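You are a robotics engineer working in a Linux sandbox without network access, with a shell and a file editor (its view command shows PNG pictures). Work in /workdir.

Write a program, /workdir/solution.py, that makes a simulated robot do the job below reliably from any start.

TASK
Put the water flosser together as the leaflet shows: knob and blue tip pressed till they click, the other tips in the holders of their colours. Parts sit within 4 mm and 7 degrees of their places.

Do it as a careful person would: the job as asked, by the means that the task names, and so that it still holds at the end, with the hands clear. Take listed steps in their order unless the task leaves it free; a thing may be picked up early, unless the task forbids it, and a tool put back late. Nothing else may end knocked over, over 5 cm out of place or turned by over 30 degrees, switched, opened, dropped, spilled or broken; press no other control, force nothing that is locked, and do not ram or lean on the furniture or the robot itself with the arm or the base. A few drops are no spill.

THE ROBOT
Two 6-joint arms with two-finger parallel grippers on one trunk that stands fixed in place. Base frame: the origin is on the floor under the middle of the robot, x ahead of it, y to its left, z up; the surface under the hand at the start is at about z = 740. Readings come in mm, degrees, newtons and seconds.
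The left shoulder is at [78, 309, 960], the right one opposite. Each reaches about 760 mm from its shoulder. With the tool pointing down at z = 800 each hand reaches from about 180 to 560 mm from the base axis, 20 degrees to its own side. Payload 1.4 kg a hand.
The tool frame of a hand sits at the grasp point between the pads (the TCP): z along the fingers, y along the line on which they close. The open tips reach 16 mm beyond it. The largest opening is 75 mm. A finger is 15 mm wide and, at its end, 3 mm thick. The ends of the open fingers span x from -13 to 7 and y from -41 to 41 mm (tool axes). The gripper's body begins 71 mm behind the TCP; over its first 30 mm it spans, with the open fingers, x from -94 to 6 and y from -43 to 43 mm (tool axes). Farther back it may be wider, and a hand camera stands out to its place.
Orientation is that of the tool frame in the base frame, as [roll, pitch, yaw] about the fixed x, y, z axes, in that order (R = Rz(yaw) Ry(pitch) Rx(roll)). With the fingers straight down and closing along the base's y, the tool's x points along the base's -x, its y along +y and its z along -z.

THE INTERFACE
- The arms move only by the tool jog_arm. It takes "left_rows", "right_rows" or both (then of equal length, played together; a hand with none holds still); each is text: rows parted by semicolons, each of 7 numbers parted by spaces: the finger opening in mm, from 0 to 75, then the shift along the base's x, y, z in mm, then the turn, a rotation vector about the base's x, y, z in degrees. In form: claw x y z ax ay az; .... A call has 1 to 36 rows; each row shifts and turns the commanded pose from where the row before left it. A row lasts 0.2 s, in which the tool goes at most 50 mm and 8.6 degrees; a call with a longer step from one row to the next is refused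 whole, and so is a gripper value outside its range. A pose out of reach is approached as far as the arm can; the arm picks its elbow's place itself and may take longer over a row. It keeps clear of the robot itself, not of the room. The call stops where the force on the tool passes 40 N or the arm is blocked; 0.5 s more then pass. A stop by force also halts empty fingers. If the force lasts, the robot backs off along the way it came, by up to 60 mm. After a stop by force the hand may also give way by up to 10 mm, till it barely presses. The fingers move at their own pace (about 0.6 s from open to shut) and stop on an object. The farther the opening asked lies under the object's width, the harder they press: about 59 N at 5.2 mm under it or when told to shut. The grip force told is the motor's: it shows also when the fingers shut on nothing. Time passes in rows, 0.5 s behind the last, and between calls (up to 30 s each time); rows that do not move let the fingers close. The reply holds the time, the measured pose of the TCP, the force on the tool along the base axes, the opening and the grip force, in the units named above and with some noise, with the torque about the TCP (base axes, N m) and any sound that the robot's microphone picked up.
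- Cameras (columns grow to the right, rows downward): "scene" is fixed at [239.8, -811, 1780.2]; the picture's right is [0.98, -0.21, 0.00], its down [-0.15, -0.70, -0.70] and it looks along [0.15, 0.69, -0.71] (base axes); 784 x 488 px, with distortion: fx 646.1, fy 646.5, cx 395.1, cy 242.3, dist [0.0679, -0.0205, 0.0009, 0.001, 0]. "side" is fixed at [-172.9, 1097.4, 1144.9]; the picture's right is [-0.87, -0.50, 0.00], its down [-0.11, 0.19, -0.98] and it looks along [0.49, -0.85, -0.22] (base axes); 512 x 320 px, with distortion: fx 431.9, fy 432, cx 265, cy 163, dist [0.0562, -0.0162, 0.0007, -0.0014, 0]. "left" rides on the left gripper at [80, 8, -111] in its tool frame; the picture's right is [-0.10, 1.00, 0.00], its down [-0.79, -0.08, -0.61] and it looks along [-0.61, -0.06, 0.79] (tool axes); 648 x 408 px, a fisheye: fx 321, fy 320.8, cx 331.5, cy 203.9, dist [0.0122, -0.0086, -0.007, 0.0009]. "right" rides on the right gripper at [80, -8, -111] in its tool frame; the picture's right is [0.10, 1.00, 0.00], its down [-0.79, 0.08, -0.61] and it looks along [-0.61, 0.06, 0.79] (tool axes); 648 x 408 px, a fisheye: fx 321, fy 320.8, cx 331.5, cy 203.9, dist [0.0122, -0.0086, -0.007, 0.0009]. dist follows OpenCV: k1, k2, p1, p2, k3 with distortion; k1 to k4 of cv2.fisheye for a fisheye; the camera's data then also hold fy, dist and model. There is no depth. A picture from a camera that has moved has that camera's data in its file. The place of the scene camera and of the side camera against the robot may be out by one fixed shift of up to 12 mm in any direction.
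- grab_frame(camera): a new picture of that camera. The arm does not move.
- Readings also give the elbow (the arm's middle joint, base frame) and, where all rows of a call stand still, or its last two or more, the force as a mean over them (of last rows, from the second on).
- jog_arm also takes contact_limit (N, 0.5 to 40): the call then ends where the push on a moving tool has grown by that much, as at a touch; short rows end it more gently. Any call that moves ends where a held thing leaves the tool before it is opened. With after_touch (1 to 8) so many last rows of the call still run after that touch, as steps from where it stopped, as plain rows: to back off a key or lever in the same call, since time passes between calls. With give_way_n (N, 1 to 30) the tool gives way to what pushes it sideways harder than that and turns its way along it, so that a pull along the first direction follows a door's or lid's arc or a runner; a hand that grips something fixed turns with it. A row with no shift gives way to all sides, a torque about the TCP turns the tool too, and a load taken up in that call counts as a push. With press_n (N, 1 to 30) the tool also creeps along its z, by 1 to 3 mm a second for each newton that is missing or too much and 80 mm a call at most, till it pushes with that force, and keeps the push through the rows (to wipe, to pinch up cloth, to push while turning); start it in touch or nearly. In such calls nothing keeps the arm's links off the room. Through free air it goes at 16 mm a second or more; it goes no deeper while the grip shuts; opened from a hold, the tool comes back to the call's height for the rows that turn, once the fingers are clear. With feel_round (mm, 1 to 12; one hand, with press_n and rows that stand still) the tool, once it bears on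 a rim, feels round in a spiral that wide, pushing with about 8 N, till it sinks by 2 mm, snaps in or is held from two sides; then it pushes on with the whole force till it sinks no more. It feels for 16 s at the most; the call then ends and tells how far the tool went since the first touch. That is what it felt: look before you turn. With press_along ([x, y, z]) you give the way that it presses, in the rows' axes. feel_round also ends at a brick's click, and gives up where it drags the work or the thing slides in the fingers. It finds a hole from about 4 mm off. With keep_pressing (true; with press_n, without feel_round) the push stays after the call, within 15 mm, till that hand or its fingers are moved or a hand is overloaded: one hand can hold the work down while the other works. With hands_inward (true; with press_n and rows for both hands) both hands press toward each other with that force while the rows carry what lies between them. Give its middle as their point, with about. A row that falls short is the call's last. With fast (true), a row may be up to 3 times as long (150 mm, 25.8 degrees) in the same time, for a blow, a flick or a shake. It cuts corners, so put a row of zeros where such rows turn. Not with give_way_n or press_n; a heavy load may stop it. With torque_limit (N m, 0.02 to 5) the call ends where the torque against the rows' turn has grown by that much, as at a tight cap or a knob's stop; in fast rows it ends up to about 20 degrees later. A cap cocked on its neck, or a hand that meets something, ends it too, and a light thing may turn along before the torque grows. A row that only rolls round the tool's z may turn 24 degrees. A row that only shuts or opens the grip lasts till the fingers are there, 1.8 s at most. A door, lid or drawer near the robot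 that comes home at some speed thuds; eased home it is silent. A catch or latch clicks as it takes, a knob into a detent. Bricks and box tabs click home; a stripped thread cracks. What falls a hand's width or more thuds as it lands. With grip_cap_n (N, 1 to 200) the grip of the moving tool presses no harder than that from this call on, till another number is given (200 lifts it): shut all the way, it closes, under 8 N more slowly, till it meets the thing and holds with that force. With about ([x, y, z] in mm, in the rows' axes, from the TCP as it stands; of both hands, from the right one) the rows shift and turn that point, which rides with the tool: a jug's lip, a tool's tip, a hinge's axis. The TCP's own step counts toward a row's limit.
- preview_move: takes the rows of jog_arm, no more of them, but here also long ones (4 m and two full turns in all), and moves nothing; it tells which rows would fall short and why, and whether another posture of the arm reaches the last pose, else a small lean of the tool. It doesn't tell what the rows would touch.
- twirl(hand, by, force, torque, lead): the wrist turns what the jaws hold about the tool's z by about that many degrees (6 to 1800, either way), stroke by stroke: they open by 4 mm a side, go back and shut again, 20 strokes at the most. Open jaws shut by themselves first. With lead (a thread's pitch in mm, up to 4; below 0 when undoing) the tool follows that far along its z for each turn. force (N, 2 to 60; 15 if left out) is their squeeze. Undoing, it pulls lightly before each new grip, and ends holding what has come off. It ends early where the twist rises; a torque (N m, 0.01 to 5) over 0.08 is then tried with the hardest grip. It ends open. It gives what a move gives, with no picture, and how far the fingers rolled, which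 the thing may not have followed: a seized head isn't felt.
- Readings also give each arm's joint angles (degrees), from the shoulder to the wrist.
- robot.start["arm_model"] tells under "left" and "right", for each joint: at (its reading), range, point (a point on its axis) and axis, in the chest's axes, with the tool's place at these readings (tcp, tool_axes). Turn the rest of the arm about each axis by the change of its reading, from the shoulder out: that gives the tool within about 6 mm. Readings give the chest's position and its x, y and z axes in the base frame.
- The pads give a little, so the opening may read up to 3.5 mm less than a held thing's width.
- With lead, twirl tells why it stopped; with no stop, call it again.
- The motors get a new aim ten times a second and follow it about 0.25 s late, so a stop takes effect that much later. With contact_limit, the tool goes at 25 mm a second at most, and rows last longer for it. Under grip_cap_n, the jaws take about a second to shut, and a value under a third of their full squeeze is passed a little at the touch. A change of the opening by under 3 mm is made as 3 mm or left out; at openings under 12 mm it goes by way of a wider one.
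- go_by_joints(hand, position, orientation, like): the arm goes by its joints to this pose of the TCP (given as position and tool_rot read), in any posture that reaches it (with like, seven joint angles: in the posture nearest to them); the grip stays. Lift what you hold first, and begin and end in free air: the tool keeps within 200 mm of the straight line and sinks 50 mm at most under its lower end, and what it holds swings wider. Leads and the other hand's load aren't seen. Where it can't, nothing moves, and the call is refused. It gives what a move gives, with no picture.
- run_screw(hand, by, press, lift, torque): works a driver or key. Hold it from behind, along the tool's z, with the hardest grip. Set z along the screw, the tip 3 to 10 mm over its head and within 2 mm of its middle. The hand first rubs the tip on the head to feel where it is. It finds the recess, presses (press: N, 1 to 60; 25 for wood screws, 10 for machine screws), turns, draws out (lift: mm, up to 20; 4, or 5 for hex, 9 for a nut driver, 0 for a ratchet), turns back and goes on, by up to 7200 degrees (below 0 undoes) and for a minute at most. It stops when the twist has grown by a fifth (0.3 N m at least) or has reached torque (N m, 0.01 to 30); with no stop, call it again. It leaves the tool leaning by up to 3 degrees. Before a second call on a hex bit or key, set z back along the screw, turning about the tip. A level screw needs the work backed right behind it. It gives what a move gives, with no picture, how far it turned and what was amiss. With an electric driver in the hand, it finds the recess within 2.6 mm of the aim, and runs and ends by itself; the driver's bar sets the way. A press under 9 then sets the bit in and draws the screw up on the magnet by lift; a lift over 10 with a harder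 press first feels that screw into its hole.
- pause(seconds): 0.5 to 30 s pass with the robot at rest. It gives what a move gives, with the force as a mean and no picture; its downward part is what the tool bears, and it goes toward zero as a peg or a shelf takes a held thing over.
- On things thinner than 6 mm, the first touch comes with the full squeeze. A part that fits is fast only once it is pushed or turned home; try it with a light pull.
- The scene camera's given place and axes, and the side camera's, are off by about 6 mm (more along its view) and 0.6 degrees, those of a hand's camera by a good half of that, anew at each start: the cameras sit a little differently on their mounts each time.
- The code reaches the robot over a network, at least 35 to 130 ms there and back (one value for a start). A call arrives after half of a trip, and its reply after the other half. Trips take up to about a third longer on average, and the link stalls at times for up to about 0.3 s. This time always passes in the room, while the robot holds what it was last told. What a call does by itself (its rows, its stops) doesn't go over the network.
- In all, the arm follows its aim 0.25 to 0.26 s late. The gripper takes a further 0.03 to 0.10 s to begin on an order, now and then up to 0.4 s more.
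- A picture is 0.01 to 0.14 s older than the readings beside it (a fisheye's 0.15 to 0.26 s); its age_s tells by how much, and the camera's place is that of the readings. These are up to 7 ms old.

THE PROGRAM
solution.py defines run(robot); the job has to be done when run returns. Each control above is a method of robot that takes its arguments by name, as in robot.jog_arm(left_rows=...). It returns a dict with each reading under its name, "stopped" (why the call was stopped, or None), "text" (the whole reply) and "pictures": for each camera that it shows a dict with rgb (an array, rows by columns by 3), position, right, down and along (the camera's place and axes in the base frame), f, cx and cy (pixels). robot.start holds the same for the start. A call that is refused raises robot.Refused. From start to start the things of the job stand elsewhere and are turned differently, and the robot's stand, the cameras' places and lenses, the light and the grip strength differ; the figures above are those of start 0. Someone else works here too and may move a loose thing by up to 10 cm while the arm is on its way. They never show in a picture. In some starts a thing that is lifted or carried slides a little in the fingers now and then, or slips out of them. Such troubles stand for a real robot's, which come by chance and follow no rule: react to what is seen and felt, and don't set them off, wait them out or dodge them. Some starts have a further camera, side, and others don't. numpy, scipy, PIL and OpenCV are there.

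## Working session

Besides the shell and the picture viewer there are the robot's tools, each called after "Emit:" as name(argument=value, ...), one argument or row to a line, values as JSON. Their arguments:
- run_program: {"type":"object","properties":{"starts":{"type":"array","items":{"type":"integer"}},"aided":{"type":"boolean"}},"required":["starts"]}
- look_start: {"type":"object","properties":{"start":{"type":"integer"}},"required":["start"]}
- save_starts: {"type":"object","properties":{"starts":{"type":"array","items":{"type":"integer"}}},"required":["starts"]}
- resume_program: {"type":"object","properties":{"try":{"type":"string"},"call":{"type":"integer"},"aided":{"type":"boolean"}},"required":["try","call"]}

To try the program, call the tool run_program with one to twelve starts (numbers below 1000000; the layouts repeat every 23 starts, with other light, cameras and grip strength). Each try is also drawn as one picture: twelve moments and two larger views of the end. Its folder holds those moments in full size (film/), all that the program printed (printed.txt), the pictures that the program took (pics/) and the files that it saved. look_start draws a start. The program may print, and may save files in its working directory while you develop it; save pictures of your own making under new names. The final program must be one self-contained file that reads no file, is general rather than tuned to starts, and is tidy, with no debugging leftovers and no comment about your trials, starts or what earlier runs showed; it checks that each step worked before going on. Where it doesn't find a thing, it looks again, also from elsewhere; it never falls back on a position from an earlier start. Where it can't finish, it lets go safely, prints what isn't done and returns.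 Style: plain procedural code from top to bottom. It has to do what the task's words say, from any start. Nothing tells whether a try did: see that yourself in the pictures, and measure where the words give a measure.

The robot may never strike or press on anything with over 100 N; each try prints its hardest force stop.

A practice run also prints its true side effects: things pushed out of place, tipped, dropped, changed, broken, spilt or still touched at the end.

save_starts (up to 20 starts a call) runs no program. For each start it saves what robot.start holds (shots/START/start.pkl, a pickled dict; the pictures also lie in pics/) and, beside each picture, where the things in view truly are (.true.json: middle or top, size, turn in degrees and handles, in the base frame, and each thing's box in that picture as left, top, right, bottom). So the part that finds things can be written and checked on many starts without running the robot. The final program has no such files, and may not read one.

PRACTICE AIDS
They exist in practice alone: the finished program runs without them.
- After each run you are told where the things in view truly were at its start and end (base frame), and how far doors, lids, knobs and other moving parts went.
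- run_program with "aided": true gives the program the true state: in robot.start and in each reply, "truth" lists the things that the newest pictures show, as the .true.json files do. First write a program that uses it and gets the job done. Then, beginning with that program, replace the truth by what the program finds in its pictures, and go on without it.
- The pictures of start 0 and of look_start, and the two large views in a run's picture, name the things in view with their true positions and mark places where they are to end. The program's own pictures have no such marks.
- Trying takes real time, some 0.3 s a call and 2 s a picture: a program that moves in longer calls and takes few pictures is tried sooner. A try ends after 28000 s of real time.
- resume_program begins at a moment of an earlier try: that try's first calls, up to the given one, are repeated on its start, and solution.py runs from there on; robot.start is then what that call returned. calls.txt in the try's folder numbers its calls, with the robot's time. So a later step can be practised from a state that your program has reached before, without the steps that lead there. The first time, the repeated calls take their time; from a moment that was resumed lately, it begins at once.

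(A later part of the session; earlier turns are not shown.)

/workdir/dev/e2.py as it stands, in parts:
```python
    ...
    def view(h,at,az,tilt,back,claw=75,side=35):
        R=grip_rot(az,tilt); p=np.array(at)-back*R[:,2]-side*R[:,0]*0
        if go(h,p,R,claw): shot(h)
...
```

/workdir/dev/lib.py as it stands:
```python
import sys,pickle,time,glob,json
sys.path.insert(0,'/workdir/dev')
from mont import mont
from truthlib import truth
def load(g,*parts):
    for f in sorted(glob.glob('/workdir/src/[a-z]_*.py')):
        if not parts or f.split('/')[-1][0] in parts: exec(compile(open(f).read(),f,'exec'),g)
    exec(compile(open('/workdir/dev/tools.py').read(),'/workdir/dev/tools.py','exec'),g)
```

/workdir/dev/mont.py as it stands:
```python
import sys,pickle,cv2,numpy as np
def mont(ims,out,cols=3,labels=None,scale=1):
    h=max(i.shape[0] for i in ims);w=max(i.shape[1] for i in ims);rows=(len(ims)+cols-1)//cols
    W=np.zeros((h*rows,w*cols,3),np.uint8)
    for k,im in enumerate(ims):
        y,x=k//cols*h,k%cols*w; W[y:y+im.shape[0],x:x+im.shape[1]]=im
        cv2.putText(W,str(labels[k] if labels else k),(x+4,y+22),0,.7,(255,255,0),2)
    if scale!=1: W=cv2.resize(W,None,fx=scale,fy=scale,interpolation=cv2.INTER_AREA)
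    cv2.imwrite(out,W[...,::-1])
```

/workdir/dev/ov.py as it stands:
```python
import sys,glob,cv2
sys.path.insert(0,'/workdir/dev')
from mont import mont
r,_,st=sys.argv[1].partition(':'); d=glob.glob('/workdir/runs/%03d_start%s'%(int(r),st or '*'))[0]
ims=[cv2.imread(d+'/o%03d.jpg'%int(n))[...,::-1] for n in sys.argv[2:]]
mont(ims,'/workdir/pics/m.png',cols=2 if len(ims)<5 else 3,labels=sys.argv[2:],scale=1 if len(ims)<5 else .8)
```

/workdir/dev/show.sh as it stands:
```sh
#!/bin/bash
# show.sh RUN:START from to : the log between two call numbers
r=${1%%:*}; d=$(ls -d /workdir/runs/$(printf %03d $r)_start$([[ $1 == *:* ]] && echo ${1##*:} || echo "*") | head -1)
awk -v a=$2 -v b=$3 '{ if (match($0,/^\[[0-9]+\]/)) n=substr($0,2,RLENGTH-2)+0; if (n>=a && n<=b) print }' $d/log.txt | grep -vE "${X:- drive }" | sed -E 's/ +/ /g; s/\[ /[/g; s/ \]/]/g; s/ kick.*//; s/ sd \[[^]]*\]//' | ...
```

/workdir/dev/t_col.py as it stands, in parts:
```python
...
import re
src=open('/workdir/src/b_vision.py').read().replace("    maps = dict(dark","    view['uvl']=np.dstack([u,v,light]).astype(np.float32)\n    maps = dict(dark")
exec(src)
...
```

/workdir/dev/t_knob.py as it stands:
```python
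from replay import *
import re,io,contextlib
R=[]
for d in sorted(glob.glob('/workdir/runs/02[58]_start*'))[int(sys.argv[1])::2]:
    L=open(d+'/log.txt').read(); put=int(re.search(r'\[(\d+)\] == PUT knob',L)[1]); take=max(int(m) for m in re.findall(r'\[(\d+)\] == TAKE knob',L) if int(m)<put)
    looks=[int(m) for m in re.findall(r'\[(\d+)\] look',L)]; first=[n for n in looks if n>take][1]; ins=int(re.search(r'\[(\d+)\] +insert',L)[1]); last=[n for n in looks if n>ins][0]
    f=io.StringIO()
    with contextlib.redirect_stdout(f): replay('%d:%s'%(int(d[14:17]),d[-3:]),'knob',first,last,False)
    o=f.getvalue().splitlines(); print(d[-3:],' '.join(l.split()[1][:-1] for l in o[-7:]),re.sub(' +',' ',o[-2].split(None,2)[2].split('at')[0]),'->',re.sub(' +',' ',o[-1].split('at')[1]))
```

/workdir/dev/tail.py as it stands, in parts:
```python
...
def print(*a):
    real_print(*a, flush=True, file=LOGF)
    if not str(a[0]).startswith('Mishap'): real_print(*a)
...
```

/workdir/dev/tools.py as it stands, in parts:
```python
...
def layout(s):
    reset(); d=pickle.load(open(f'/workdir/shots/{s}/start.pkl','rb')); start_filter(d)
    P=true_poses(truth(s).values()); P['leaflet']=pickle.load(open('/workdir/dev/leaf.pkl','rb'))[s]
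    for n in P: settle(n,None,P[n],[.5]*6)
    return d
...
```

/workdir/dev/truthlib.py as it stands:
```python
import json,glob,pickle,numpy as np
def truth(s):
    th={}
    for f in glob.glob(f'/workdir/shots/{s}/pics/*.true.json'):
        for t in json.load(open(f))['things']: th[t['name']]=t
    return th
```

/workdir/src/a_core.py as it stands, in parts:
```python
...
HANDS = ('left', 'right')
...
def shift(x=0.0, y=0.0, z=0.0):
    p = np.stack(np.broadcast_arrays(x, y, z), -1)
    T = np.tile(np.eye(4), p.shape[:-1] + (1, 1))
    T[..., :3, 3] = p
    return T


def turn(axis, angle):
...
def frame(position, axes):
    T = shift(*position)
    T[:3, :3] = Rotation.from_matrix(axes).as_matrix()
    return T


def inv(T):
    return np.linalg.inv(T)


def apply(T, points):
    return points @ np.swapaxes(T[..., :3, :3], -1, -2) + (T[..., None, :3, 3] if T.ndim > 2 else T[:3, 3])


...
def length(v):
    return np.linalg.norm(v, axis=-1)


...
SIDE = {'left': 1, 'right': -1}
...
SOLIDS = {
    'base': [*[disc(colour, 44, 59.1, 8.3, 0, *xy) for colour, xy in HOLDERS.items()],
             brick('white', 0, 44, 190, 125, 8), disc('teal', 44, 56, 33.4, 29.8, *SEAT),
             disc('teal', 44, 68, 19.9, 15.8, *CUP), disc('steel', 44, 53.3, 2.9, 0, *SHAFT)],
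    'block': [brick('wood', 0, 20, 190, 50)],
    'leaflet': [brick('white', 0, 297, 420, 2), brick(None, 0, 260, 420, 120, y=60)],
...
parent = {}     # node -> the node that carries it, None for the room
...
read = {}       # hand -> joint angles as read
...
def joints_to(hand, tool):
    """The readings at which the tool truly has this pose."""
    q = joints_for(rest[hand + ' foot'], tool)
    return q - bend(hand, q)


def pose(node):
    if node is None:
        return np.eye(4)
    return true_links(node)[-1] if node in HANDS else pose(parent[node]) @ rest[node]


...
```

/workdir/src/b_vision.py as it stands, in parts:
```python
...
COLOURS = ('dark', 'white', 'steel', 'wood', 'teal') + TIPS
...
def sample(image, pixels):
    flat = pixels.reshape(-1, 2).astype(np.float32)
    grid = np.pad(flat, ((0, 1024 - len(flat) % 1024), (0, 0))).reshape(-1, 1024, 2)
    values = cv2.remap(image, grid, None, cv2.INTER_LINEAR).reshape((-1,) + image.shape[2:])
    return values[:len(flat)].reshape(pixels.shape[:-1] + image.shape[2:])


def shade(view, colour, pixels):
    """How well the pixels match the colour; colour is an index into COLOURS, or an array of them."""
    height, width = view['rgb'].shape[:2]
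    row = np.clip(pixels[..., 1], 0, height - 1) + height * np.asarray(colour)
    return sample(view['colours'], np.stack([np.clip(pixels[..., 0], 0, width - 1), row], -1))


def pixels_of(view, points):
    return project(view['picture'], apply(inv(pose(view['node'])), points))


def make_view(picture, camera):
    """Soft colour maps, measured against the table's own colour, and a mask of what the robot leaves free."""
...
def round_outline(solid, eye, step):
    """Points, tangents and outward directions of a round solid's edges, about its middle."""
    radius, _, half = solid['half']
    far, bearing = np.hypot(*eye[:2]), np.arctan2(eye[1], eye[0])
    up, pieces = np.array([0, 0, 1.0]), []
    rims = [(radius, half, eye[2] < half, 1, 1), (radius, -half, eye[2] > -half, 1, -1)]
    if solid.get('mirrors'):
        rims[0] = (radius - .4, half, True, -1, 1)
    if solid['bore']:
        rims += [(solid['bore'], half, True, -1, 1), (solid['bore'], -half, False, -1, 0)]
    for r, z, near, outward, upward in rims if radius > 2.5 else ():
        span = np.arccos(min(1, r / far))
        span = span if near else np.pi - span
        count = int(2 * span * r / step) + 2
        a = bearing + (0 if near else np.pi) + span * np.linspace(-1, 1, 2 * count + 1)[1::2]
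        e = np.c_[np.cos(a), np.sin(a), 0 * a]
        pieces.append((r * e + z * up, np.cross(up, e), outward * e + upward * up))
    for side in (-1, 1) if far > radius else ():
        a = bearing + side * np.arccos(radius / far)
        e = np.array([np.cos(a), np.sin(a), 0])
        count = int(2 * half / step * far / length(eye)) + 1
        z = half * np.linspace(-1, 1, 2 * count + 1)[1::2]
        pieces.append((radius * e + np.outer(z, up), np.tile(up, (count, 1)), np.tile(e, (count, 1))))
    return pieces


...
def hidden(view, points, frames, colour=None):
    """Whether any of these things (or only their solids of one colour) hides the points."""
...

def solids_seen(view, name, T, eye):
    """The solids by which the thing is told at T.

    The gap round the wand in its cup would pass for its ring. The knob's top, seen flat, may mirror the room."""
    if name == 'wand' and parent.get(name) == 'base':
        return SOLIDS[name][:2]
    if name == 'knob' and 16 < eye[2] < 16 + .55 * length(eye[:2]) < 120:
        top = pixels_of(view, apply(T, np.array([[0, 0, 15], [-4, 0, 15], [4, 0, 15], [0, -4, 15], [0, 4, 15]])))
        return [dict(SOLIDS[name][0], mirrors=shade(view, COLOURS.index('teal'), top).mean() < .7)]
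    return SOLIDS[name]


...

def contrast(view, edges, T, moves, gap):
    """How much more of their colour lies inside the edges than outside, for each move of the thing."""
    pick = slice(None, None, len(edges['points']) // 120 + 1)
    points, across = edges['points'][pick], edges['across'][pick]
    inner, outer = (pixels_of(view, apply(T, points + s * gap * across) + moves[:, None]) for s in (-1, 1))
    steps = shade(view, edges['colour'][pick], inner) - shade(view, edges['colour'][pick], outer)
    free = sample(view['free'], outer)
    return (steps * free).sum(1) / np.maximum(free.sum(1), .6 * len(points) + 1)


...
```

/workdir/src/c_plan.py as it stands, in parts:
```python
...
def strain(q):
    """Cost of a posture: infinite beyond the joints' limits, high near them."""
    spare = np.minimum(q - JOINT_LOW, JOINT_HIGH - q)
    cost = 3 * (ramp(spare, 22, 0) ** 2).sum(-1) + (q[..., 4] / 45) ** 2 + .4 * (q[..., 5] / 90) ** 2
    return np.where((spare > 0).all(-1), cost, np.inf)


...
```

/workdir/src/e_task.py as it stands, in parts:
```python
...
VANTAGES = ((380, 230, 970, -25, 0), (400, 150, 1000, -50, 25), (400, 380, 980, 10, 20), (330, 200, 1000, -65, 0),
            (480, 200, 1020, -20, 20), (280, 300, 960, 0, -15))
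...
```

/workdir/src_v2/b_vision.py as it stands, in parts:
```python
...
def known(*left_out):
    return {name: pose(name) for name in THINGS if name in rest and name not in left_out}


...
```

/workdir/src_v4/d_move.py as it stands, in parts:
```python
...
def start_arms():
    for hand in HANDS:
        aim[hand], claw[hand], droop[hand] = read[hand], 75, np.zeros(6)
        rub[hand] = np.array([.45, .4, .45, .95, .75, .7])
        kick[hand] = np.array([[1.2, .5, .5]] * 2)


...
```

View /workdir/pics/m.png

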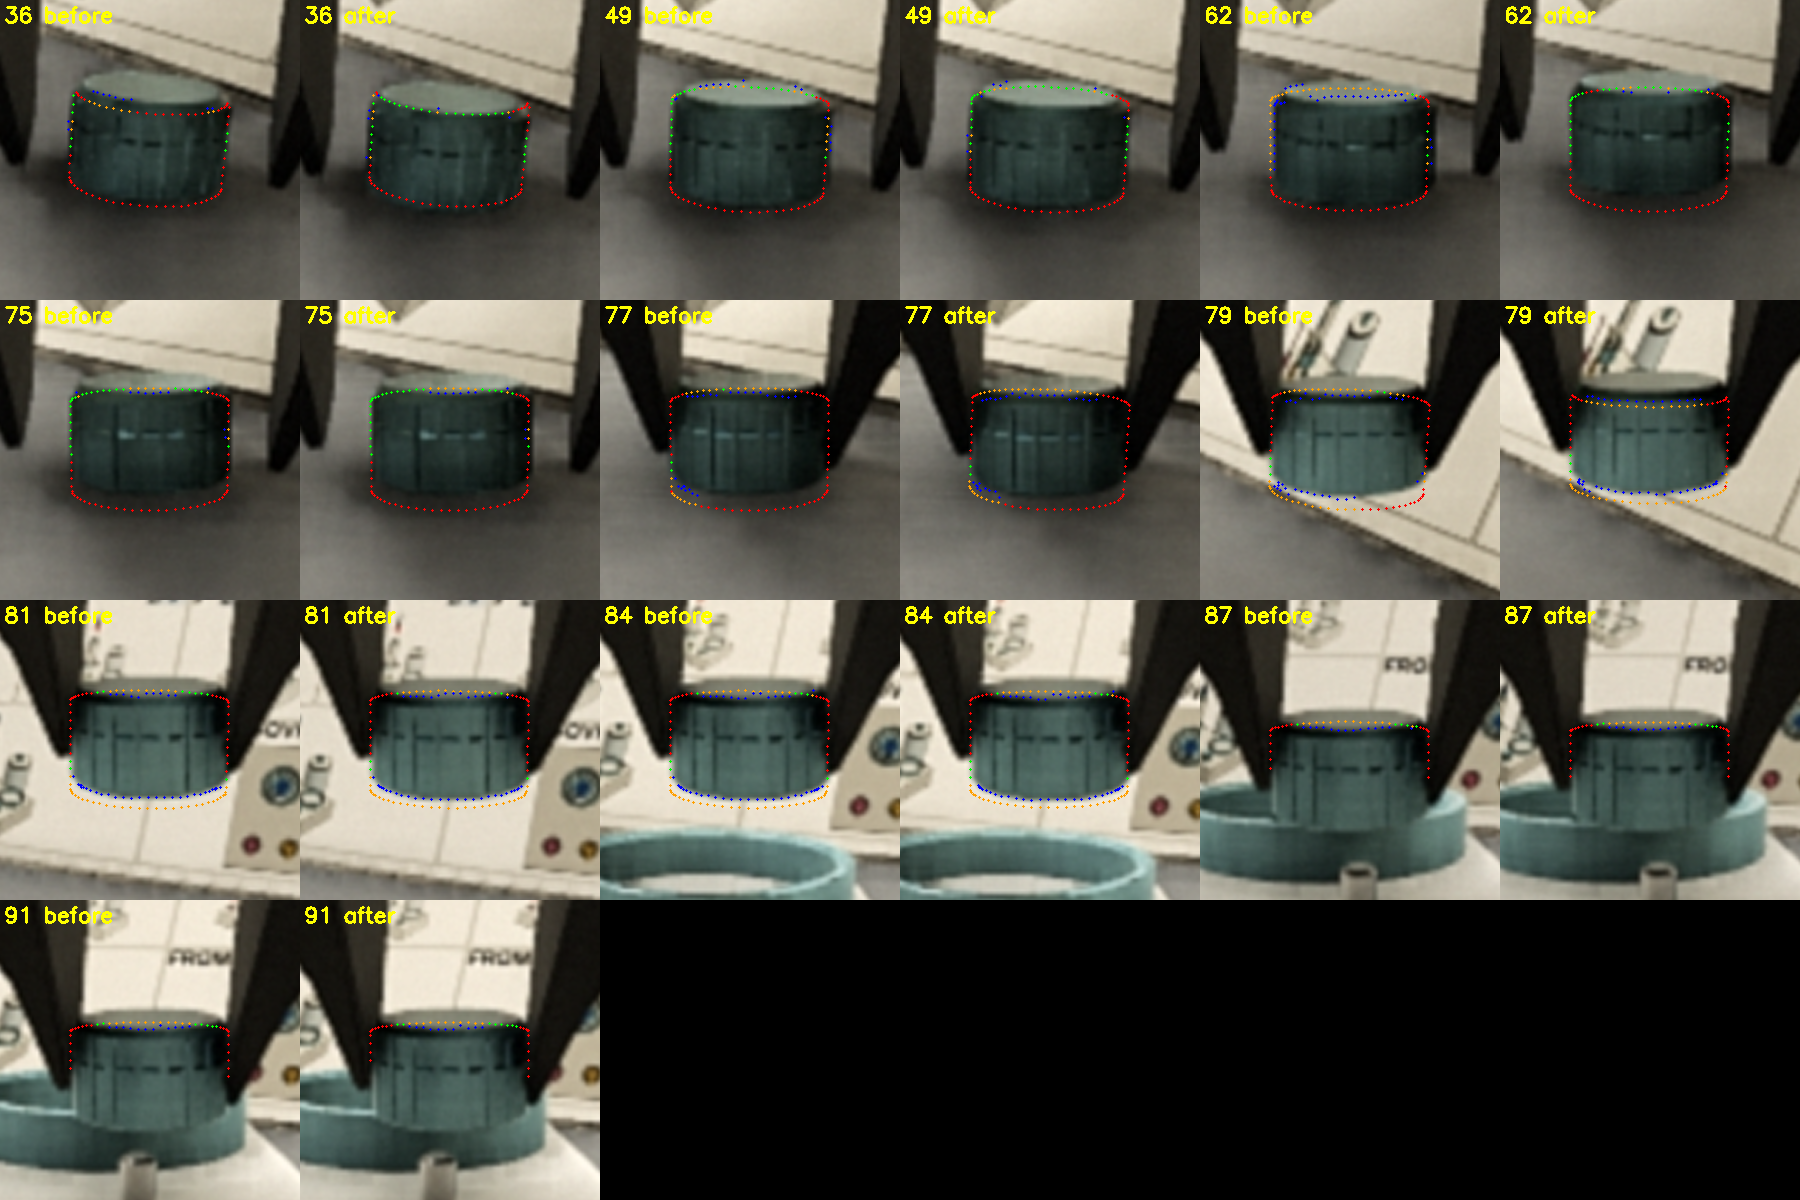

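```bash
cd /workdir; python - <<'E'
p='src/b_vision.py'; s=open(p).read()
s=s.replace('''        top = pixels_of(view, apply(T, np.array([[0, 0, 15], [-4, 0, 15], [4, 0, 15], [0, -4, 15], [0, 4, 15]])))
        return [dict(SOLIDS[name][0], mirrors=shade(view, COLOURS.index('teal'), top).mean() < .7)]
''','''        return [dict(SOLIDS[name][0], mirrors=True)]
''').replace("16 + .55 * length(eye[:2]) < 120","16 + .55 * length(eye[:2]) < 110")
open(p,'w').write(s)
E
cd dev; python t_knob.py 0 > /tmp/k0 & python t_knob.py 1 > /tmp/k1; wait; sort /tmp/k[01] > /tmp/knear; sed -i 's/rims\[0\] = (radius - .4, half, True, -1, 1)/del rims[0]/' ../src/b_vision.py;  python t_knob.py 0 > /tmp/k0 & python t_knob.py 1 > /tmp/k1; wait; sort /tmp/k[01] > /tmp/knone; paste -d'\n' /tmp/kold /tmp/knear /tmp/knone | grep -E "^1(31|32|37|38|39|41|43|45|50|52)"
```

```text
131 0.6 0.8 0.8 0.9 0.8 0.8 0.8 [ 3.6 -0.4 22.3] [-27.8 0.3 -50.1]  ->  [-0.2 -0.1 1.4]
131 0.2 0.5 0.5 0.5 0.5 0.5 0.5 [ 3.6 -0.4 22.1] [-27.9 0.7 -50. ]  ->  [-0.3 0. 1.6]
131 0.4 0.8 0.8 0.8 0.8 0.8 0.8 [ 3.6 -0.4 22.1] [-27.9 0.7 -50. ]  ->  [-0.3 0. 1.6]
132 0.5 0.6 0.5 0.5 0.6 0.5 0.5 [ 3.9 -0.1 22.4] [-28.5 -0.4 -49.7]  ->  [0.7 0.4 1.2]
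132 0.2 0.3 -0.0 0.4 0.4 0.4 0.5 [ 3.6 0.2 22.3] [-28.3 -0.5 -49.8]  ->  [0.6 0.6 1.4]
132 0.3 0.6 0.0 0.6 0.7 0.7 0.8 [ 3.5 0.2 22.3] [-28.2 -0.7 -49.9]  ->  [0.7 0.7 1.4]
137 -0.1 0.4 0.5 0.5 0.5 0.5 0.5 [ 6.1 -0.5 22.3] [-36.2 1.5 -44.4]  ->  [ 2.9 -1.5 9.9]
137 0.5 0.5 0.3 0.3 0.4 0.4 0.5 [ 6.3 0.3 20.5] [-36.8 -0.2 -43.9]  ->  [ 1.7 -0.4 10.9]
137 0.5 0.4 0.3 0.3 0.4 0.4 0.6 [ 5.8 -0.3 22.1] [-35.6 1.2 -44.8]  ->  [ 3.1 -1.4 10.3]
138 0.8 0.8 0.8 0.8 0.7 0.7 0.6 [ 3.8 -0.2 22.6] [-28.4 -0.4 -49.7]  ->  [0.6 0.1 1.2]
138 0.5 0.5 0.5 0.5 0.4 0.5 0.3 [ 3.6 -0.2 22.3] [-28.2 -0.5 -49.9]  ->  [0.6 0.2 1.6]
138 0.8 0.8 0.8 0.8 0.7 0.8 0.5 [ 3.7 -0.2 22.3] [-28.3 -0.5 -49.8]  ->  [0.5 0.1 1.5]
139 0.6 0.8 0.8 0.7 0.2 0.2 0.0 [ 2.7 -0.2 22.5] [-28.1 0.1 -49.9]  ->  [ 0.6 -0.1 0.9]
139 0.4 0.5 0.5 0.3 -0.0 -0.0 0.0 [ 2.4 0.5 21.6] [-28.7 -3.8 -49.4]  ->  [1. 0.4 1.8]
139 0.5 0.7 0.7 0.5 0.0 0.0 0.0 [ 2.8 -0.2 22. ] [-28.8 0.1 -49.6]  ->  [0.4 0.1 1.3]
141 0.6 0.5 0.8 0.7 0.7 0.7 0.8 [ 7. 0.6 23.5] [-36.1 -1. -44.5]  ->  [0.1 0.4 1.6]
141 0.8 0.7 0.6 0.6 0.7 0.6 0.8 [ 6.7 0.6 22.6] [-36.7 -1. -44. ]  ->  [-0.2 0.2 2.5]
141 0.9 0.7 0.7 0.6 0.7 0.7 0.9 [ 6.5 0.5 23.6] [-35.2 -0.4 -45.2]  ->  [0.5 0.5 1.8]
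143 -0.1 0.6 0.6 0.6 0.7 0.6 0.7 [ 4.1 0.2 22.4] [-35.5 0. -44.9]  ->  [0.7 0.6 1.6]
143 0.8 0.6 0.5 0.5 0.5 0.5 0.6 [ 3.9 -0.1 21.4] [-36.3 0.4 -44.3]  ->  [0.6 0. 2.6]
143 0.8 0.5 0.5 0.5 0.6 0.5 0.8 [ 4.3 0.5 22.2] [-35.7 -1.1 -44.8]  ->  [0.3 0.7 1.6]
145 0.4 0.7 0.8 0.6 0.7 0.7 0.7 [ 6.8 0.6 24.3] [-44.3 -0.5 -36.3]  ->  [1.4 1.8 0.6]
145 0.5 0.8 0.6 0.4 0.7 0.7 0.6 [ 7.8 -0.4 19.5] [-42. 0.2 -39. ]  ->  [-1.7 -1.8 3. ]
145 -0.1 0.9 0.9 0.4 0.9 0.9 0.9 [ 7.9 -0.3 20.6] [-42.5 0.7 -38.4]  ->  [-1. -1.2 2.2]
150 -0.1 0.8 0.9 0.9 0.9 0.8 0.9 [ 4.3 -0.7 23.6] [-36.2 1.6 -44.4]  ->  [ 0.4 -0.8 7.5]
150 0.8 0.7 0.6 0.6 0.6 0.6 0.5 [ 3.5 -0.2 22.8] [-35.8 0.3 -44.8]  ->  [ 0.5 -0.5 8.6]
150 0.8 0.8 0.8 0.8 0.8 0.8 0.8 [ 3.9 -0.3 23.4] [-35.4 0. -45. ]  ->  [ 0.6 -0.5 8. ]
152 0.8 0.8 0.2 0.6 0.5 0.3 0.6 [13.5 -3.7 18.2] [-39. 7.4 -41.3]  ->  [-6.9 -1.7 9. ]
152 0.7 0.8 0.2 0.2 0.2 0.2 0.2 [ 6.2 -1.1 20.6] [-39.8 5.6 -40.9]  ->  [ 5.4 4.7 10.6]
152 0.9 0.9 0.0 0.0 0.0 0.0 0.0 [ 6.2 -0.6 21.3] [-39.2 3.9 -41.6]  ->  [ 6. 5.4 10.2]
```

```bash
cd /workdir/dev; python replay.py 28:145 knob 11 38; X=zzz W=150 ./show.sh 28:145 12 36 | grep -E "home|drive|claw"
```

```text
13 0.90 [11.8 -8.5 82.1] [-43.7   0.  -37.1] at [ 236.3 -202.   -44.5]
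15 0.94 [ 8.7 -3.4 51.1] [-43.5   0.6 -37.3] at [ 232.2 -205.   -45. ]
17 0.60 [ 7.4 -1.1 22.9] [-43.9   0.1 -36.8] at [ 235.6 -205.   -45.4]
21 0.68 [ 8.6 -1.1 18.9] [-44.1  -0.1 -36.6] at [ 236.4 -205.   -45.7]
23 -0.10 [ 8.5 -1.  18.9] [-44.1  -0.1 -36.6] at [ 236.4 -205.1  -45.8]
25 0.92 [ 8.4 -0.3 19.9] [-43.3   0.7 -37.5] at [ 234.8 -204.6   -8.3]
27 0.90 [ 8.  -0.3 20.5] [-43.    0.3 -37.9] at [ 5.5  2.3 77.4]
30 0.48 [ 8.3 -0.4 20.2] [-42.7   0.4 -38.2] at [ 3.3  4.3 33.7]
33 0.95 [ 8.  -0.3 20.4] [-42.6   0.6 -38.3] at [-2.8 -3.2 14.9]
36 0.92 [ 7.9 -0.3 20.6] [-42.5   0.7 -38.4] at [-0.8 -2.2 16.2]
[12] drive r n4 go [6.9 9.3 -61.3] res [-0.7 -0.9 -2.6] dq [-0.05 0.19 0.23 -0.28 -0.04 -0.21] F [-5.9 -1.6 1.3]
[14] drive r n2 go [19.5 -8.8 -22.6] res [-0.9 -1.3 -0.8] dq [-0.1 -0.08 0.25 0.03 0.04 0.24] F [-8.8 -1.5 2.4]
[16] drive r n2 go [23.5 -2.8 -21.2] res [-0.2 0. 0.3] dq [-0.04 -0.09 0.11 0. -0.2 -0.06] F [-9.3 -1.3 2.7]
[18] drive r n1 go [3.8 0.2 -3.] res [0.2 1. -0.5] dq [0.13 0.09 0.08 -0.35 0.2 0.12] F [-10.6 -2.1 2.9]
[20] home [3.8 0.2 -3.] calls 3 res [0.9 0.5 1.4]
[22] claw (0, 200) 24.2 60.4
[24] drive r n3 go [0.2 0.1 40.1] res [-2.2 0.2 -4.1] dq [0.11 0.04 0.77 -0.56 0.18 0.04] F [9.9 2.7 -2.6]
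[26] drive r n3 go [-234.9 196.8 84.1] res [0.6 1.4 0.2] dq [0.03 0.23 -0.51 0.39 -0.15 -0.01] F [5.4 3.7 -0.6]
[29] drive r n3 go [-1.8 0. -42.9] res [0.1 -0.5 -0.8] dq [-0.02 0.09 -0.17 0.34 0.08 -0.06] F [0.9 0.9 2.8]
[31] drive r n1 go [-3.1 -5.6 -15.4] res [-3.5 -2.3 -3.6] dq [0.16 -0. 0.23 0.84 0.4 0.02] F [-1.6 0.3 2.4]
[35] home [2.1 1.5 2.] calls 2 res [0.1 -0. 0.3]
```

View /workdir/pics/m.png

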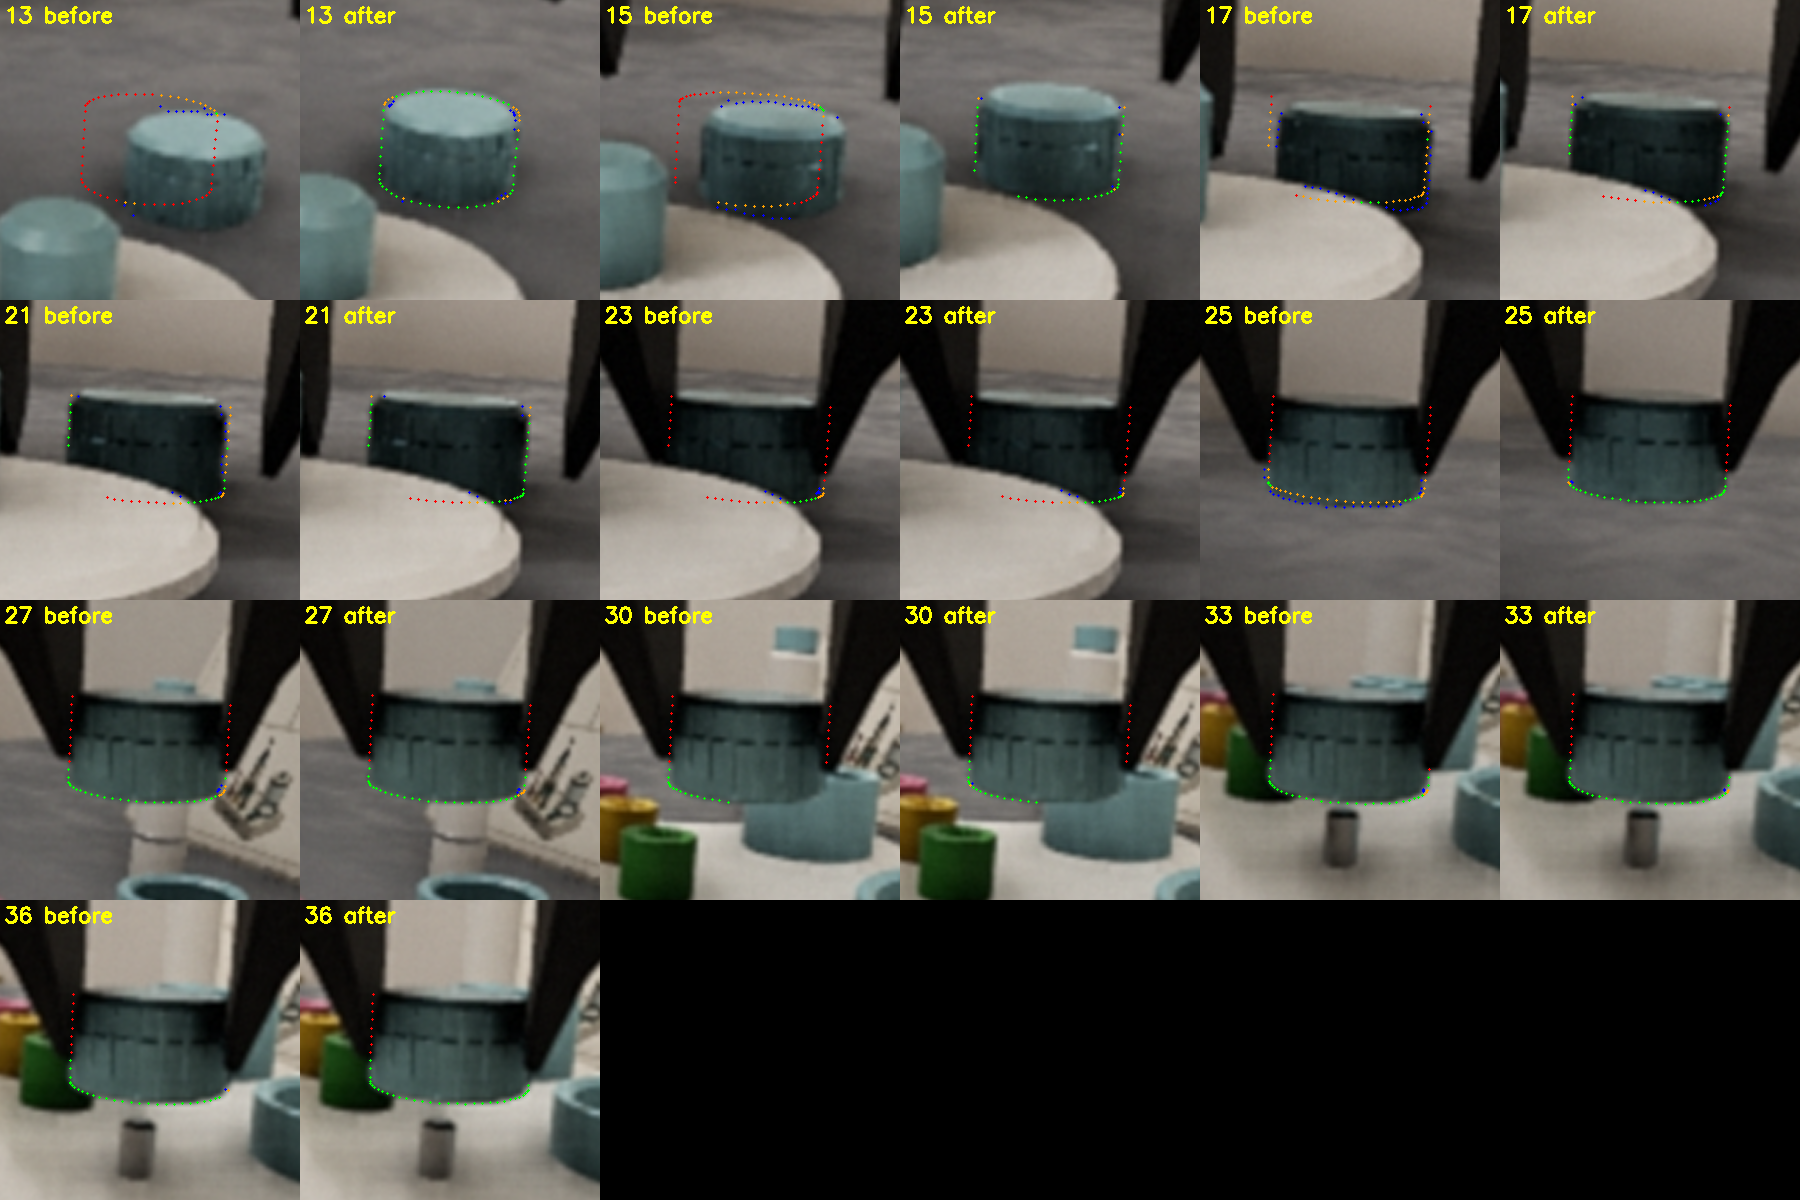

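```bash
cd /workdir; python - <<'E'
p='src/b_vision.py'; s=open(p).read()
s=s.replace('''    if solid.get('mirrors'):
        del rims[0]
''','')
a=s.index('def solids_seen'); b=s.index('def contrast')
s=s[:a]+'''def misleading(view, name, T, eye, points, solids):
    """Which of the thing's edges are easily mistaken, by points just inside them."""
    if name == 'wand' and parent.get(name) == 'base':
        return solids == 2      # the gap between it and its cup would pass for its ring
    out = np.zeros(len(points), bool)
    if name == 'knob' and eye[2] < 16 + .55 * length(eye[:2]) < 110:
        out |= points[:, 2] > 13        # seen flat, its top mirrors the room
    if name == 'knob' and parent.get(name) in HANDS:
        out |= hidden(view, apply(T, 2 * points - eye), known(name), 'teal')    # the rings behind it have its colour
    return out


def outline(view, name, T):
    """The edges that the thing would show at T, in its own frame."""
    eye = apply(inv(T), pose(view['node'])[:3, 3])
    step = max(1, 3 * length(eye) / view['picture']['f'])
    pieces = []
    for i, solid in enumerate(SOLIDS[name]):
        edges = round_outline if solid['round'] else brick_outline
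        for points, along, outward in edges(solid, eye - solid['middle'], step) if solid['colour'] else []:
            tags = np.tile([i, COLOURS.index(solid['colour'])], (len(points), 1))
            pieces.append((points + solid['middle'], along, outward, tags))
    points, along, outward, tags = (np.concatenate(part) for part in zip(*pieces))
    across = np.cross(along, points - eye)
    across *= (np.sign((across * outward).sum(1)) / length(across))[:, None]
    facing = ~hidden(view, apply(T, points), {} if name == 'tank' else {name: T})
    facing &= ~misleading(view, name, T, eye, points - 2 * across, tags[:, 0])
    shown = facing & ~hidden(view, apply(T, points), known(name, *missing))
    return dict(points=points[shown], along=along[shown], across=across[shown],
                solid=tags[shown, 0], colour=tags[shown, 1], whole=facing.sum())


'''+s[b:]
open(p,'w').write(s)
E
cd dev; python t_knob.py 0 > /tmp/k0 & python t_knob.py 1 > /tmp/k1; wait; sort /tmp/k[01] | grep -E "^1(31|32|37|38|39|41|43|45|50|52)"; cd ..; SEEN=1 W=190 dev/show.sh 28:153 0 56 | grep -v fingers | head -60
```

```text
131 0.4 0.9 0.9 0.9 0.9 0.9 0.9 [ 3.6 -0.4 22.1] [-27.9 0.7 -50. ]  ->  [-0.3 0. 1.6]
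132 0.4 0.6 0.0 1.0 1.0 1.0 0.9 [ 3.5 0.2 22.3] [-28.2 -0.7 -49.9]  ->  [0.7 0.7 1.4]
137 0.5 0.8 0.6 0.9 0.9 0.9 1.0 [ 5.8 -0.3 22. ] [-35.6 1.1 -44.8]  ->  [ 3. -1.4 10.3]
138 0.9 0.9 0.9 0.9 0.8 0.8 0.5 [ 3.6 -0.2 22.3] [-28.2 -0.5 -49.9]  ->  [0.6 0.2 1.6]
139 0.6 0.8 0.8 0.7 0.0 0.0 0.0 [ 2.7 -0.2 22. ] [-28.7 0.1 -49.6]  ->  [0.5 0. 1.4]
141 0.9 0.7 1.0 1.0 1.0 1.0 1.0 [ 6.7 0.5 23.4] [-35.4 -0.5 -45.1]  ->  [0.3 0.4 1.9]
143 0.9 0.5 0.8 0.9 1.0 1.0 0.9 [ 4.3 0.5 22. ] [-35.7 -1.1 -44.8]  ->  [0.1 0.6 1.8]
145 -0.1 1.0 0.9 0.8 1.0 1.0 1.0 [ 8.1 -0.3 20.3] [-42.6 0.6 -38.3]  ->  [-1.3 -1.4 2.2]
150 0.9 0.9 0.9 0.9 0.9 0.9 0.9 [ 3.8 -0.3 23.4] [-35.4 0.1 -45. ]  ->  [ 0.6 -0.6 8. ]
152 1.0 0.9 0.0 0.0 0.0 0.0 0.0 [ 6.1 -0.6 21.5] [-39.3 3.9 -41.5]  ->  [ 6.2 5.5 10.1]
[0] search base True (array([519.2, -46.2, 740.]), 0) 
[0] search block True (array([337.7, 334.5, 740.]), 0) 
[0] search leaflet True (array([673.2, 34.9, 740.]), 30) 
[0] search tank True (array([485.4, 104.2, 740.]), 0) 
[0] search wand True (array([481.5, 310.4, 740.]), 0) 
[0] search lid True (array([280.9, -13. , 740.]), 0) 
[0] search knob True (array([254.2, -80.9, 740.]), 0) 
[0] search blue False None 
[0] search green False None 
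[0] search yellow True (array([309.6, 388.4, 746.3]), 0) 
[0] search pink True (array([371.1, 230.7, 746.3]), 2) 
[3] nudged pink left [-12.5 32.7 3.2] agree 0 15
[3] look left bas:0.4 blo:0.6 lea:0.3 tan:0.9 wan:0.8 lid:1.0 pin:0.6
[4] look scene bas:0.2 blo:0.9 lea:0.6 tan:1.0 wan:0.7 lid:1.0 yel:0.8 pin:-0.1
[4] search blue False None 
[4] search green False None 
[7] look right bas:0.9 lea:0.3 lid:1.0 kno:0.9
[8] look scene bas:0.3 blo:0.9 lea:0.6 wan:0.5 lid:0.9 kno:1.0 yel:0.8 pin:-0.1
[8] search blue False None 
[8] search green False None 
[8] == ROUND ['knob', 'tank', 'lid', 'wand', 'blue', 'green', 'yellow', 'pink'] 
[11] look left bas:0.4 blo:0.6 lea:0.3 tan:1.0 wan:0.8 lid:1.0 pin:0.8
[12] look scene bas:0.2 blo:0.9 lea:0.6 tan:0.9 wan:0.6 lid:0.9 yel:0.8 pin:-0.1
[12] search blue False None 
[12] search green False None 
[12] search blue False None 
[12] search green False None 
[15] look right bas:0.9 lea:0.3 tan:0.3 lid:1.0 kno:1.0
[16] look scene bas:0.3 blo:0.9 lea:0.6 wan:0.5 lid:0.9 kno:0.9 yel:0.8 pin:-0.1
[16] search blue False None 
[16] search green False None 
[16] search blue False None 
[16] search green False None 
[19] look left bas:0.8 lea:0.5 tan:0.9 lid:1.0 kno:1.0
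[20] look scene bas:0.9 blo:0.9 lea:0.6 tan:1.0 wan:0.6 lid:1.0 kno:1.0 yel:0.8 pin:-0.1
[20] search blue False None 
[20] search green False None 
[20] search blue False None 
[20] search green False None 
[23] look right bas:0.9 blo:0.8 lea:0.5 tan:0.9 lid:1.0 yel:-0.1 pin:1.0
[24] look scene bas:0.2 blo:0.9 lea:0.6 wan:0.6 lid:0.9 kno:1.0 yel:0.8 pin:-0.1
[24] search blue False None 
[24] search green False None 
[24] search yellow False (array([311.7, 390. , 746.3]), 1) 
[24] search blue False None 
[24] search green False None 
[27] look left bas:0.8 lea:0.5 tan:0.9 wan:0.8
[28] look scene bas:0.6 blo:0.9 lea:0.5 tan:0.7 wan:0.5 lid:1.0 kno:1.0 yel:0.8 pin:-0.1
[28] search blue False None 
[28] search green False None 
[28] search blue False None 
[28] search green False None 
[31] look right bas:0.9 lea:0.4
[32] look scene bas:0.2 blo:0.9 lea:0.6 wan:0.5 lid:0.8 kno:0.9 yel:0.8 pin:-0.1
[32] search blue False None 
[32] search green False None 
[32] search blue False None 
[32] search green False None 
[35] look left bas:0.8 blo:0.4 lea:0.2 tan:0.7 wan:0.7 lid:0.5 pin:0.7
[36] look scene bas:0.9 blo:0.9 lea:0.6 tan:1.0 wan:0.6 lid:1.0 kno:1.0 yel:0.8 pin:-0.1
```

```bash
cd /workdir; python dev/ov.py 28:153 3 4 19 35; SEEN=1 W=190 dev/show.sh 28:153 84 97 | grep -v fingers
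```

```text
[85] look right bas:0.8 blo:0.4 lea:0.2 tan:0.4 lid:0.7 kno:-1.0 | in tool [1.6 -0.2 53.9] axis [-19.7 -0. -53.8]
Mishap: the knob was not where it had been
[88] look right bas:1.0 lea:0.3 lid:1.0 kno:-1.0 | in tool [43.2 188.9 229.9] axis [-0. 0.2 -57.3]
[89] look scene bas:0.7 blo:0.9 lea:0.6 wan:0.5 lid:0.8 kno:-1.0 blu:-0.1 gre:-1.0 yel:0.8 pin:-0.1
[89] search knob True (array([246.2, -148.2, 739.9]), 0) MOVED 74
[89] search green True (array([401.1, -89. , 781.]), 10) MOVED 406
[89] survey 
[89] == STEP knob False
[89] == TAKE knob R 4/ 0: 5.1 
[91] look right bas:0.5 lea:0.2 lid:0.6 kno:0.9 pin:0.5 | in tool [-0.5 0.2 159.1] axis [-0.1 0. -57.3]
[92] look scene bas:0.6 blo:0.9 lea:0.6 wan:0.5 lid:0.8 kno:1.0 blu:-0.1 gre:-0.1 yel:0.8 pin:-0.1
[94] look right lea:0.2 kno:1.0 | in tool [-1.2 0.2 90.9] axis [0. 0.2 -57.3]
[96] look right bas:0.2 lea:0.1 kno:1.0 | in tool [-2. 0. 52.6] axis [0.2 0.1 -57.3]
[97] !! jog_arm None ["right hand out of reach, approached as far as the arm can: row 5 (row 5: the arm would meet the robot's body; short by 4.0 mm and 0.0 degrees)"]
```

View /workdir/pics/m.png

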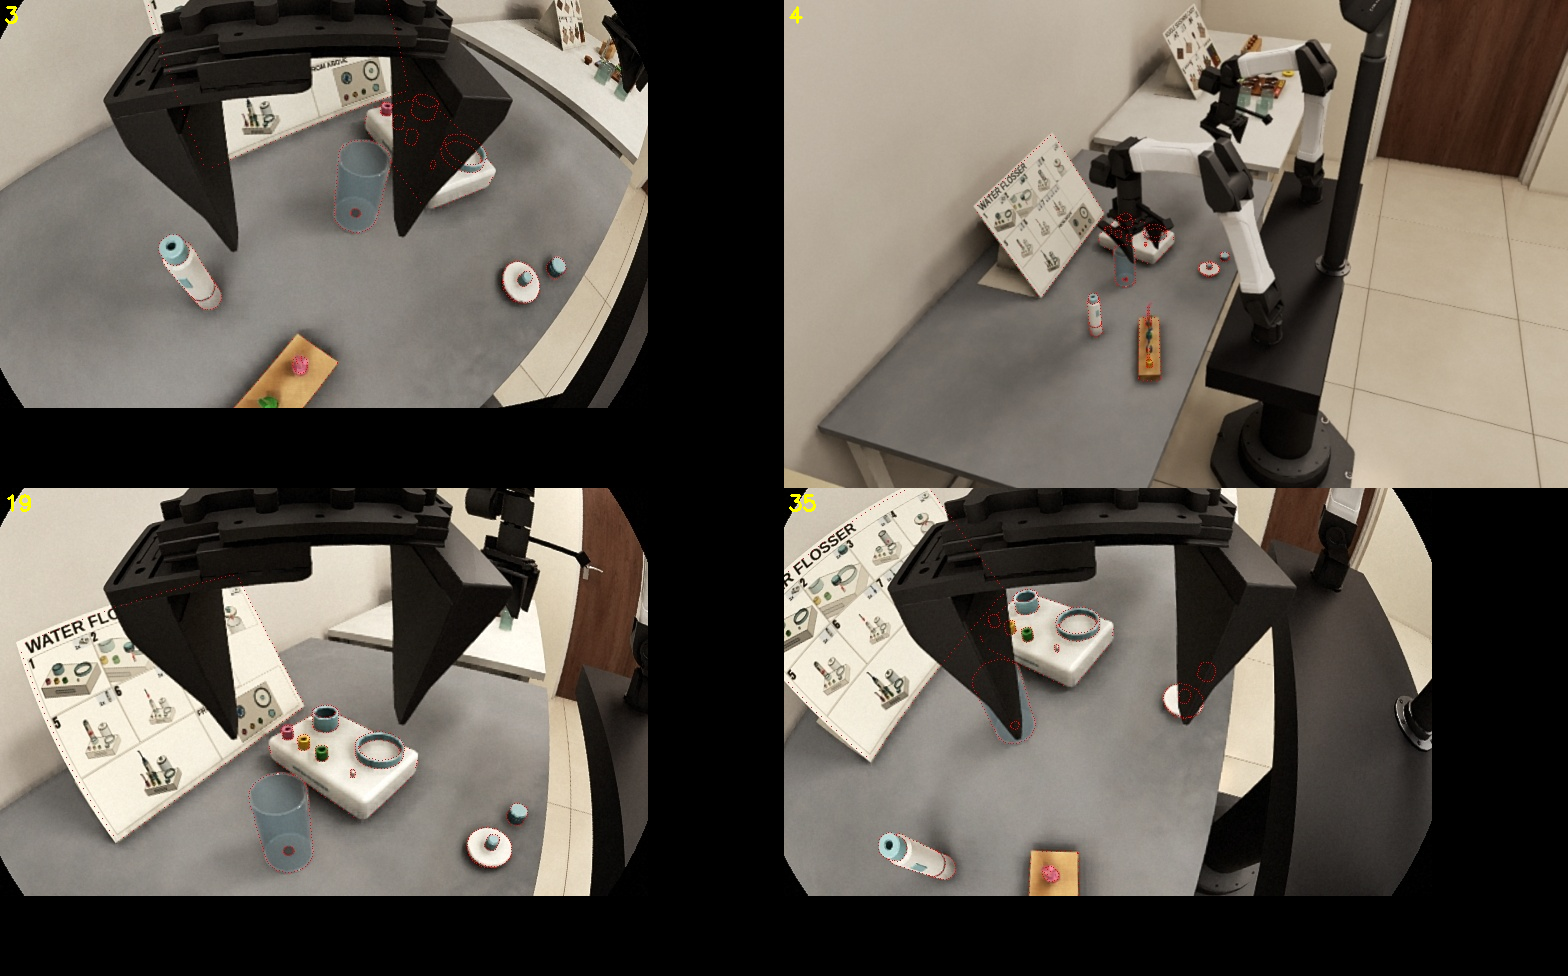

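```bash
cd /workdir; X=zzz W=170 dev/show.sh 28:153 95 150 | cut -c1-150; grep -l "out of reach" runs/02*/log.txt; cat > dev/t_van.py <<'E'
from lib import *
load(globals()); d=layout(0); start_arms()
G=np.mgrid[220:781:20,-560:561:20,770:771].reshape(3,-1).T.astype(float); tot=np.zeros(len(G),int); ims=[]
pic=dict(d['pictures']['left'])
for i,(x,y,z,b,t) in enumerate(VANTAGES):
  for h in HANDS:
    tool=shift(x,SIDE[h]*y,z)@turn('z',SIDE[h]*b)@turn('y',180-t); q=joints_to(h,tool); print(i,h,q.round(),strain(q).round(1))
    v=make_view(d['pictures'][h],h); old=read[h]; read[h]=q; px=pixels_of(v,G); read[h]=old
    ok=(sample(v['free'],px)>.5)&(length(G-tool[:3,3])<520); tot+=ok
print('\n'.join('%3d '%G[i*57,0]+''.join('%d'%min(9,k) if k else '.' for k in r[::-1]) for i,r in list(enumerate(tot.reshape(29,57)))[::-2]))
E
cd dev; python t_van.py
```

```text
[95] drive r n2 go [-0.5 0.1 -39.] res [-0. -0.5 0.5] dq [-0.13 -0.04 -0.07 0.24 -0.07 -0.11] F [1.1 0. 3.1]
[96] look right | in tool [-2. 0. 52.6] axis [0.2 0.1 -57.3]
[97] !! jog_arm None ["right hand out of reach, approached as far as the arm can: row 5 (row 5: the arm would meet the robot's body; short by 4.0 mm a
[97] drive r n2 go [0.3 0.2 -32.6] res [-0.4 -0.2 3.4] dq [-0.12 -0.65 -0.17 0.97 -0.22 -0.08] F [0.6 -0.9 2.2]
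[98] look right | in tool [-2. -0.1 23.9] axis [0.1 0.1 -57.3]
[106] drive r n1 go [2.4 1.1 -4.6] res [3. 1.2 5.2] dq [-0.22 -1.11 -0.29 0.71 -0.09 -0.42] F [-3.1 -0.7 0.8]
[107] drive r n1 go [-3. -1.2 -5.2] res [-3.5 -2.5 3.6] dq [0.08 -0.78 0.16 1.4 0.08 -0.01] F [1.6 1.7 0.]
[108] drive r n1 go [3.5 2.5 -3.6] res [0.8 0.3 4.6] dq [-0.1 -1.28 0.22 0.45 -0.08 -0.1] F [-2.8 -1. 1.]
[110] home [0.4 0.3 -3.9] calls 12 res [-2.2 -0.5 6.2]
[111] look right | in tool [-3.8 -2.1 25.7] axis [0.9 1.3 -57.3]
[112] drive r n1 go [2.3 -0.2 -5.8] res [1.4 0.9 5.8] dq [-0.15 -1.33 -0.12 0.93 -0.09 0.15] F [-2.4 -0.5 0.1]
[113] drive r n1 go [-1.4 -0.8 -5.8] res [-1.2 -0.9 5.1] dq [-0.01 -1.04 -0.11 1.42 -0.01 -0.01] F [0.6 1.5 1.1]
[114] drive r n1 go [1.2 0.9 -5.1] res [-0.4 -0.3 5.1] dq [-0.01 -1.29 0.15 0.92 0.01 0.09] F [-3.5 -0.1 0.9]
[123] home [2.4 -0.1 -5.8] calls 12 res [-4.3 -2.8 9.5]
[124] look right | in tool [-6.4 -1.5 29.] axis [1.3 1.6 -57.3]
[125] drive r n1 go [3.7 1.8 -9.2] res [0.9 -0.1 7.2] dq [-0.18 -1.75 0.07 1.17 0.01 0.12] F [-3.4 -1.9 2.3]
[126] drive r n1 go [-0.9 0.1 -7.2] res [0.5 0.8 4.5] dq [0.02 -1.19 0.14 0.53 -0.08 0.02] F [0.4 -0.1 3.]
[136] home [3.8 1.9 -9.2] calls 12 res [0.1 0.4 2.9]
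[137] look right | in tool [-1.4 -1.1 22.8] axis [0.6 2. -57.3]
[138] claw (0, 200) 25.0 56.5
[139] SLIP knob right [0.3 1.3 4.] agree 30 30
[139] look right | at [-173. -8.1 -38.4] lean 1.0 | in tool [-1. -0.2 21.1] axis [1. 1.2 -57.3]
[140] drive r n2 go [0.1 -0.3 40.1] res [1.1 0.6 7.8] dq [-0.05 -1.5 -0.47 1.45 0.01 -0.05] F [-0.1 0.4 -3.9]
[141] look right | at [-171.1 -7.5 8.8] lean 1.7 | in tool [-0.5 -0.1 21.] axis [-2.1 0.5 -57.3]
[141] == PUT knob
[142] drive r n3 go [169.7 7.3 66.5] res [5.5 2.5 2.8] dq [-0.01 -0.18 -0.53 -0.7 -0.15 0.2] F [-2.7 -1.5 0.7]
[143] look right | at [4.7 2.4 77.6] lean 1.7 | in tool [-1. -0. 21.7] axis [-1.8 -0. -57.3]
[144] look scene | at [4.7 2.4 77.6] lean 1.7
[145] drive r n3 go [4.1 0.8 -43.9] res [-0.7 0.9 -0.1] dq [0.07 -0.04 0.12 -0.08 -0.25 -0.15] F [-0.1 -0.5 2.5]
[146] look right | at [8.9 2.4 33.3] lean 3.3 | in tool [-1.2 -0. 22.2] axis [-2. 0. -57.3]
[147] drive r n1 go [-5.2 -0.9 -16.9] res [0.2 0.9 -0.5] dq [0.04 -0.16 0.38 -0.57 -0.17 0.04] F [0.4 -0.9 1.9]
[148] look scene | at [3.2 2.1 15.9] lean 1.4
[149] look right | at [4. 2.4 16.1] lean 1.1 | in tool [-1.2 -0. 22.2] axis [-2.7 0.1 -57.2]
[150] home [-1.5 -1.5 -0.8] calls 1 res [0.6 0.3 1.5]
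runs/023_start116/log.txt
runs/026_start1/log.txt
runs/028_start153/log.txt
0 left [-14.  22.  67.  91.   0.  11.] 1.8
0 right [ 14.  22.  67.  91.  -0. -11.] 1.8
1 left [-22.  10.  76.  72.  12.  26.] 0.1
1 right [ 22.  10.  76.  72. -12. -26.] 0.1
2 left [13.  8. 82. 70.  1.  3.] 0.0
2 right [-13.   8.  82.  70.  -1.  -3.] 0.0
3 left [-26.  11.  74.  95.   0.  39.] 2.7
3 right [ 26.  11.  74.  95.  -0. -39.] 2.7
4 left [-13.  29.  44.  86.   2.   6.] 1.0
4 right [13. 29. 44. 86. -2. -6.] 1.0
5 left [ 0. 12. 86. 96. -0.  0.] inf
5 right [ 0. 12. 86. 96. -0.  0.] inf
780 122233334433444332345565433555334554443333344344433332221
740 133333335554443333457666776665566566654433344566654333331
700 233334455555443334577778876666777787775443344555544333432
660 223344444455443345777777877788788877777544345554444433333
620 322333444444444557777777769999977788877655444444444333234
580 332223334444444678888888788999897888887765444444433322222
540 222222222333335578888888899989998988899875533333222222323
500 222222222344444456698898899988899898897754444443222222223
460 332222222333455588887999999999999999777774444333222222233
420 223322222333355588878899899999999998878885553332222223322
380 222111...122234577768889999999999998866775432221..1111222
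340 11111111..1113345767888899988899988887676533111.111111111
300 111111111111122345677777787888897777776543221111111111111
260 111111111111112234456677666667766666654432211111111111111
220 111111111111112224445566677888766665554422211111111111111
```

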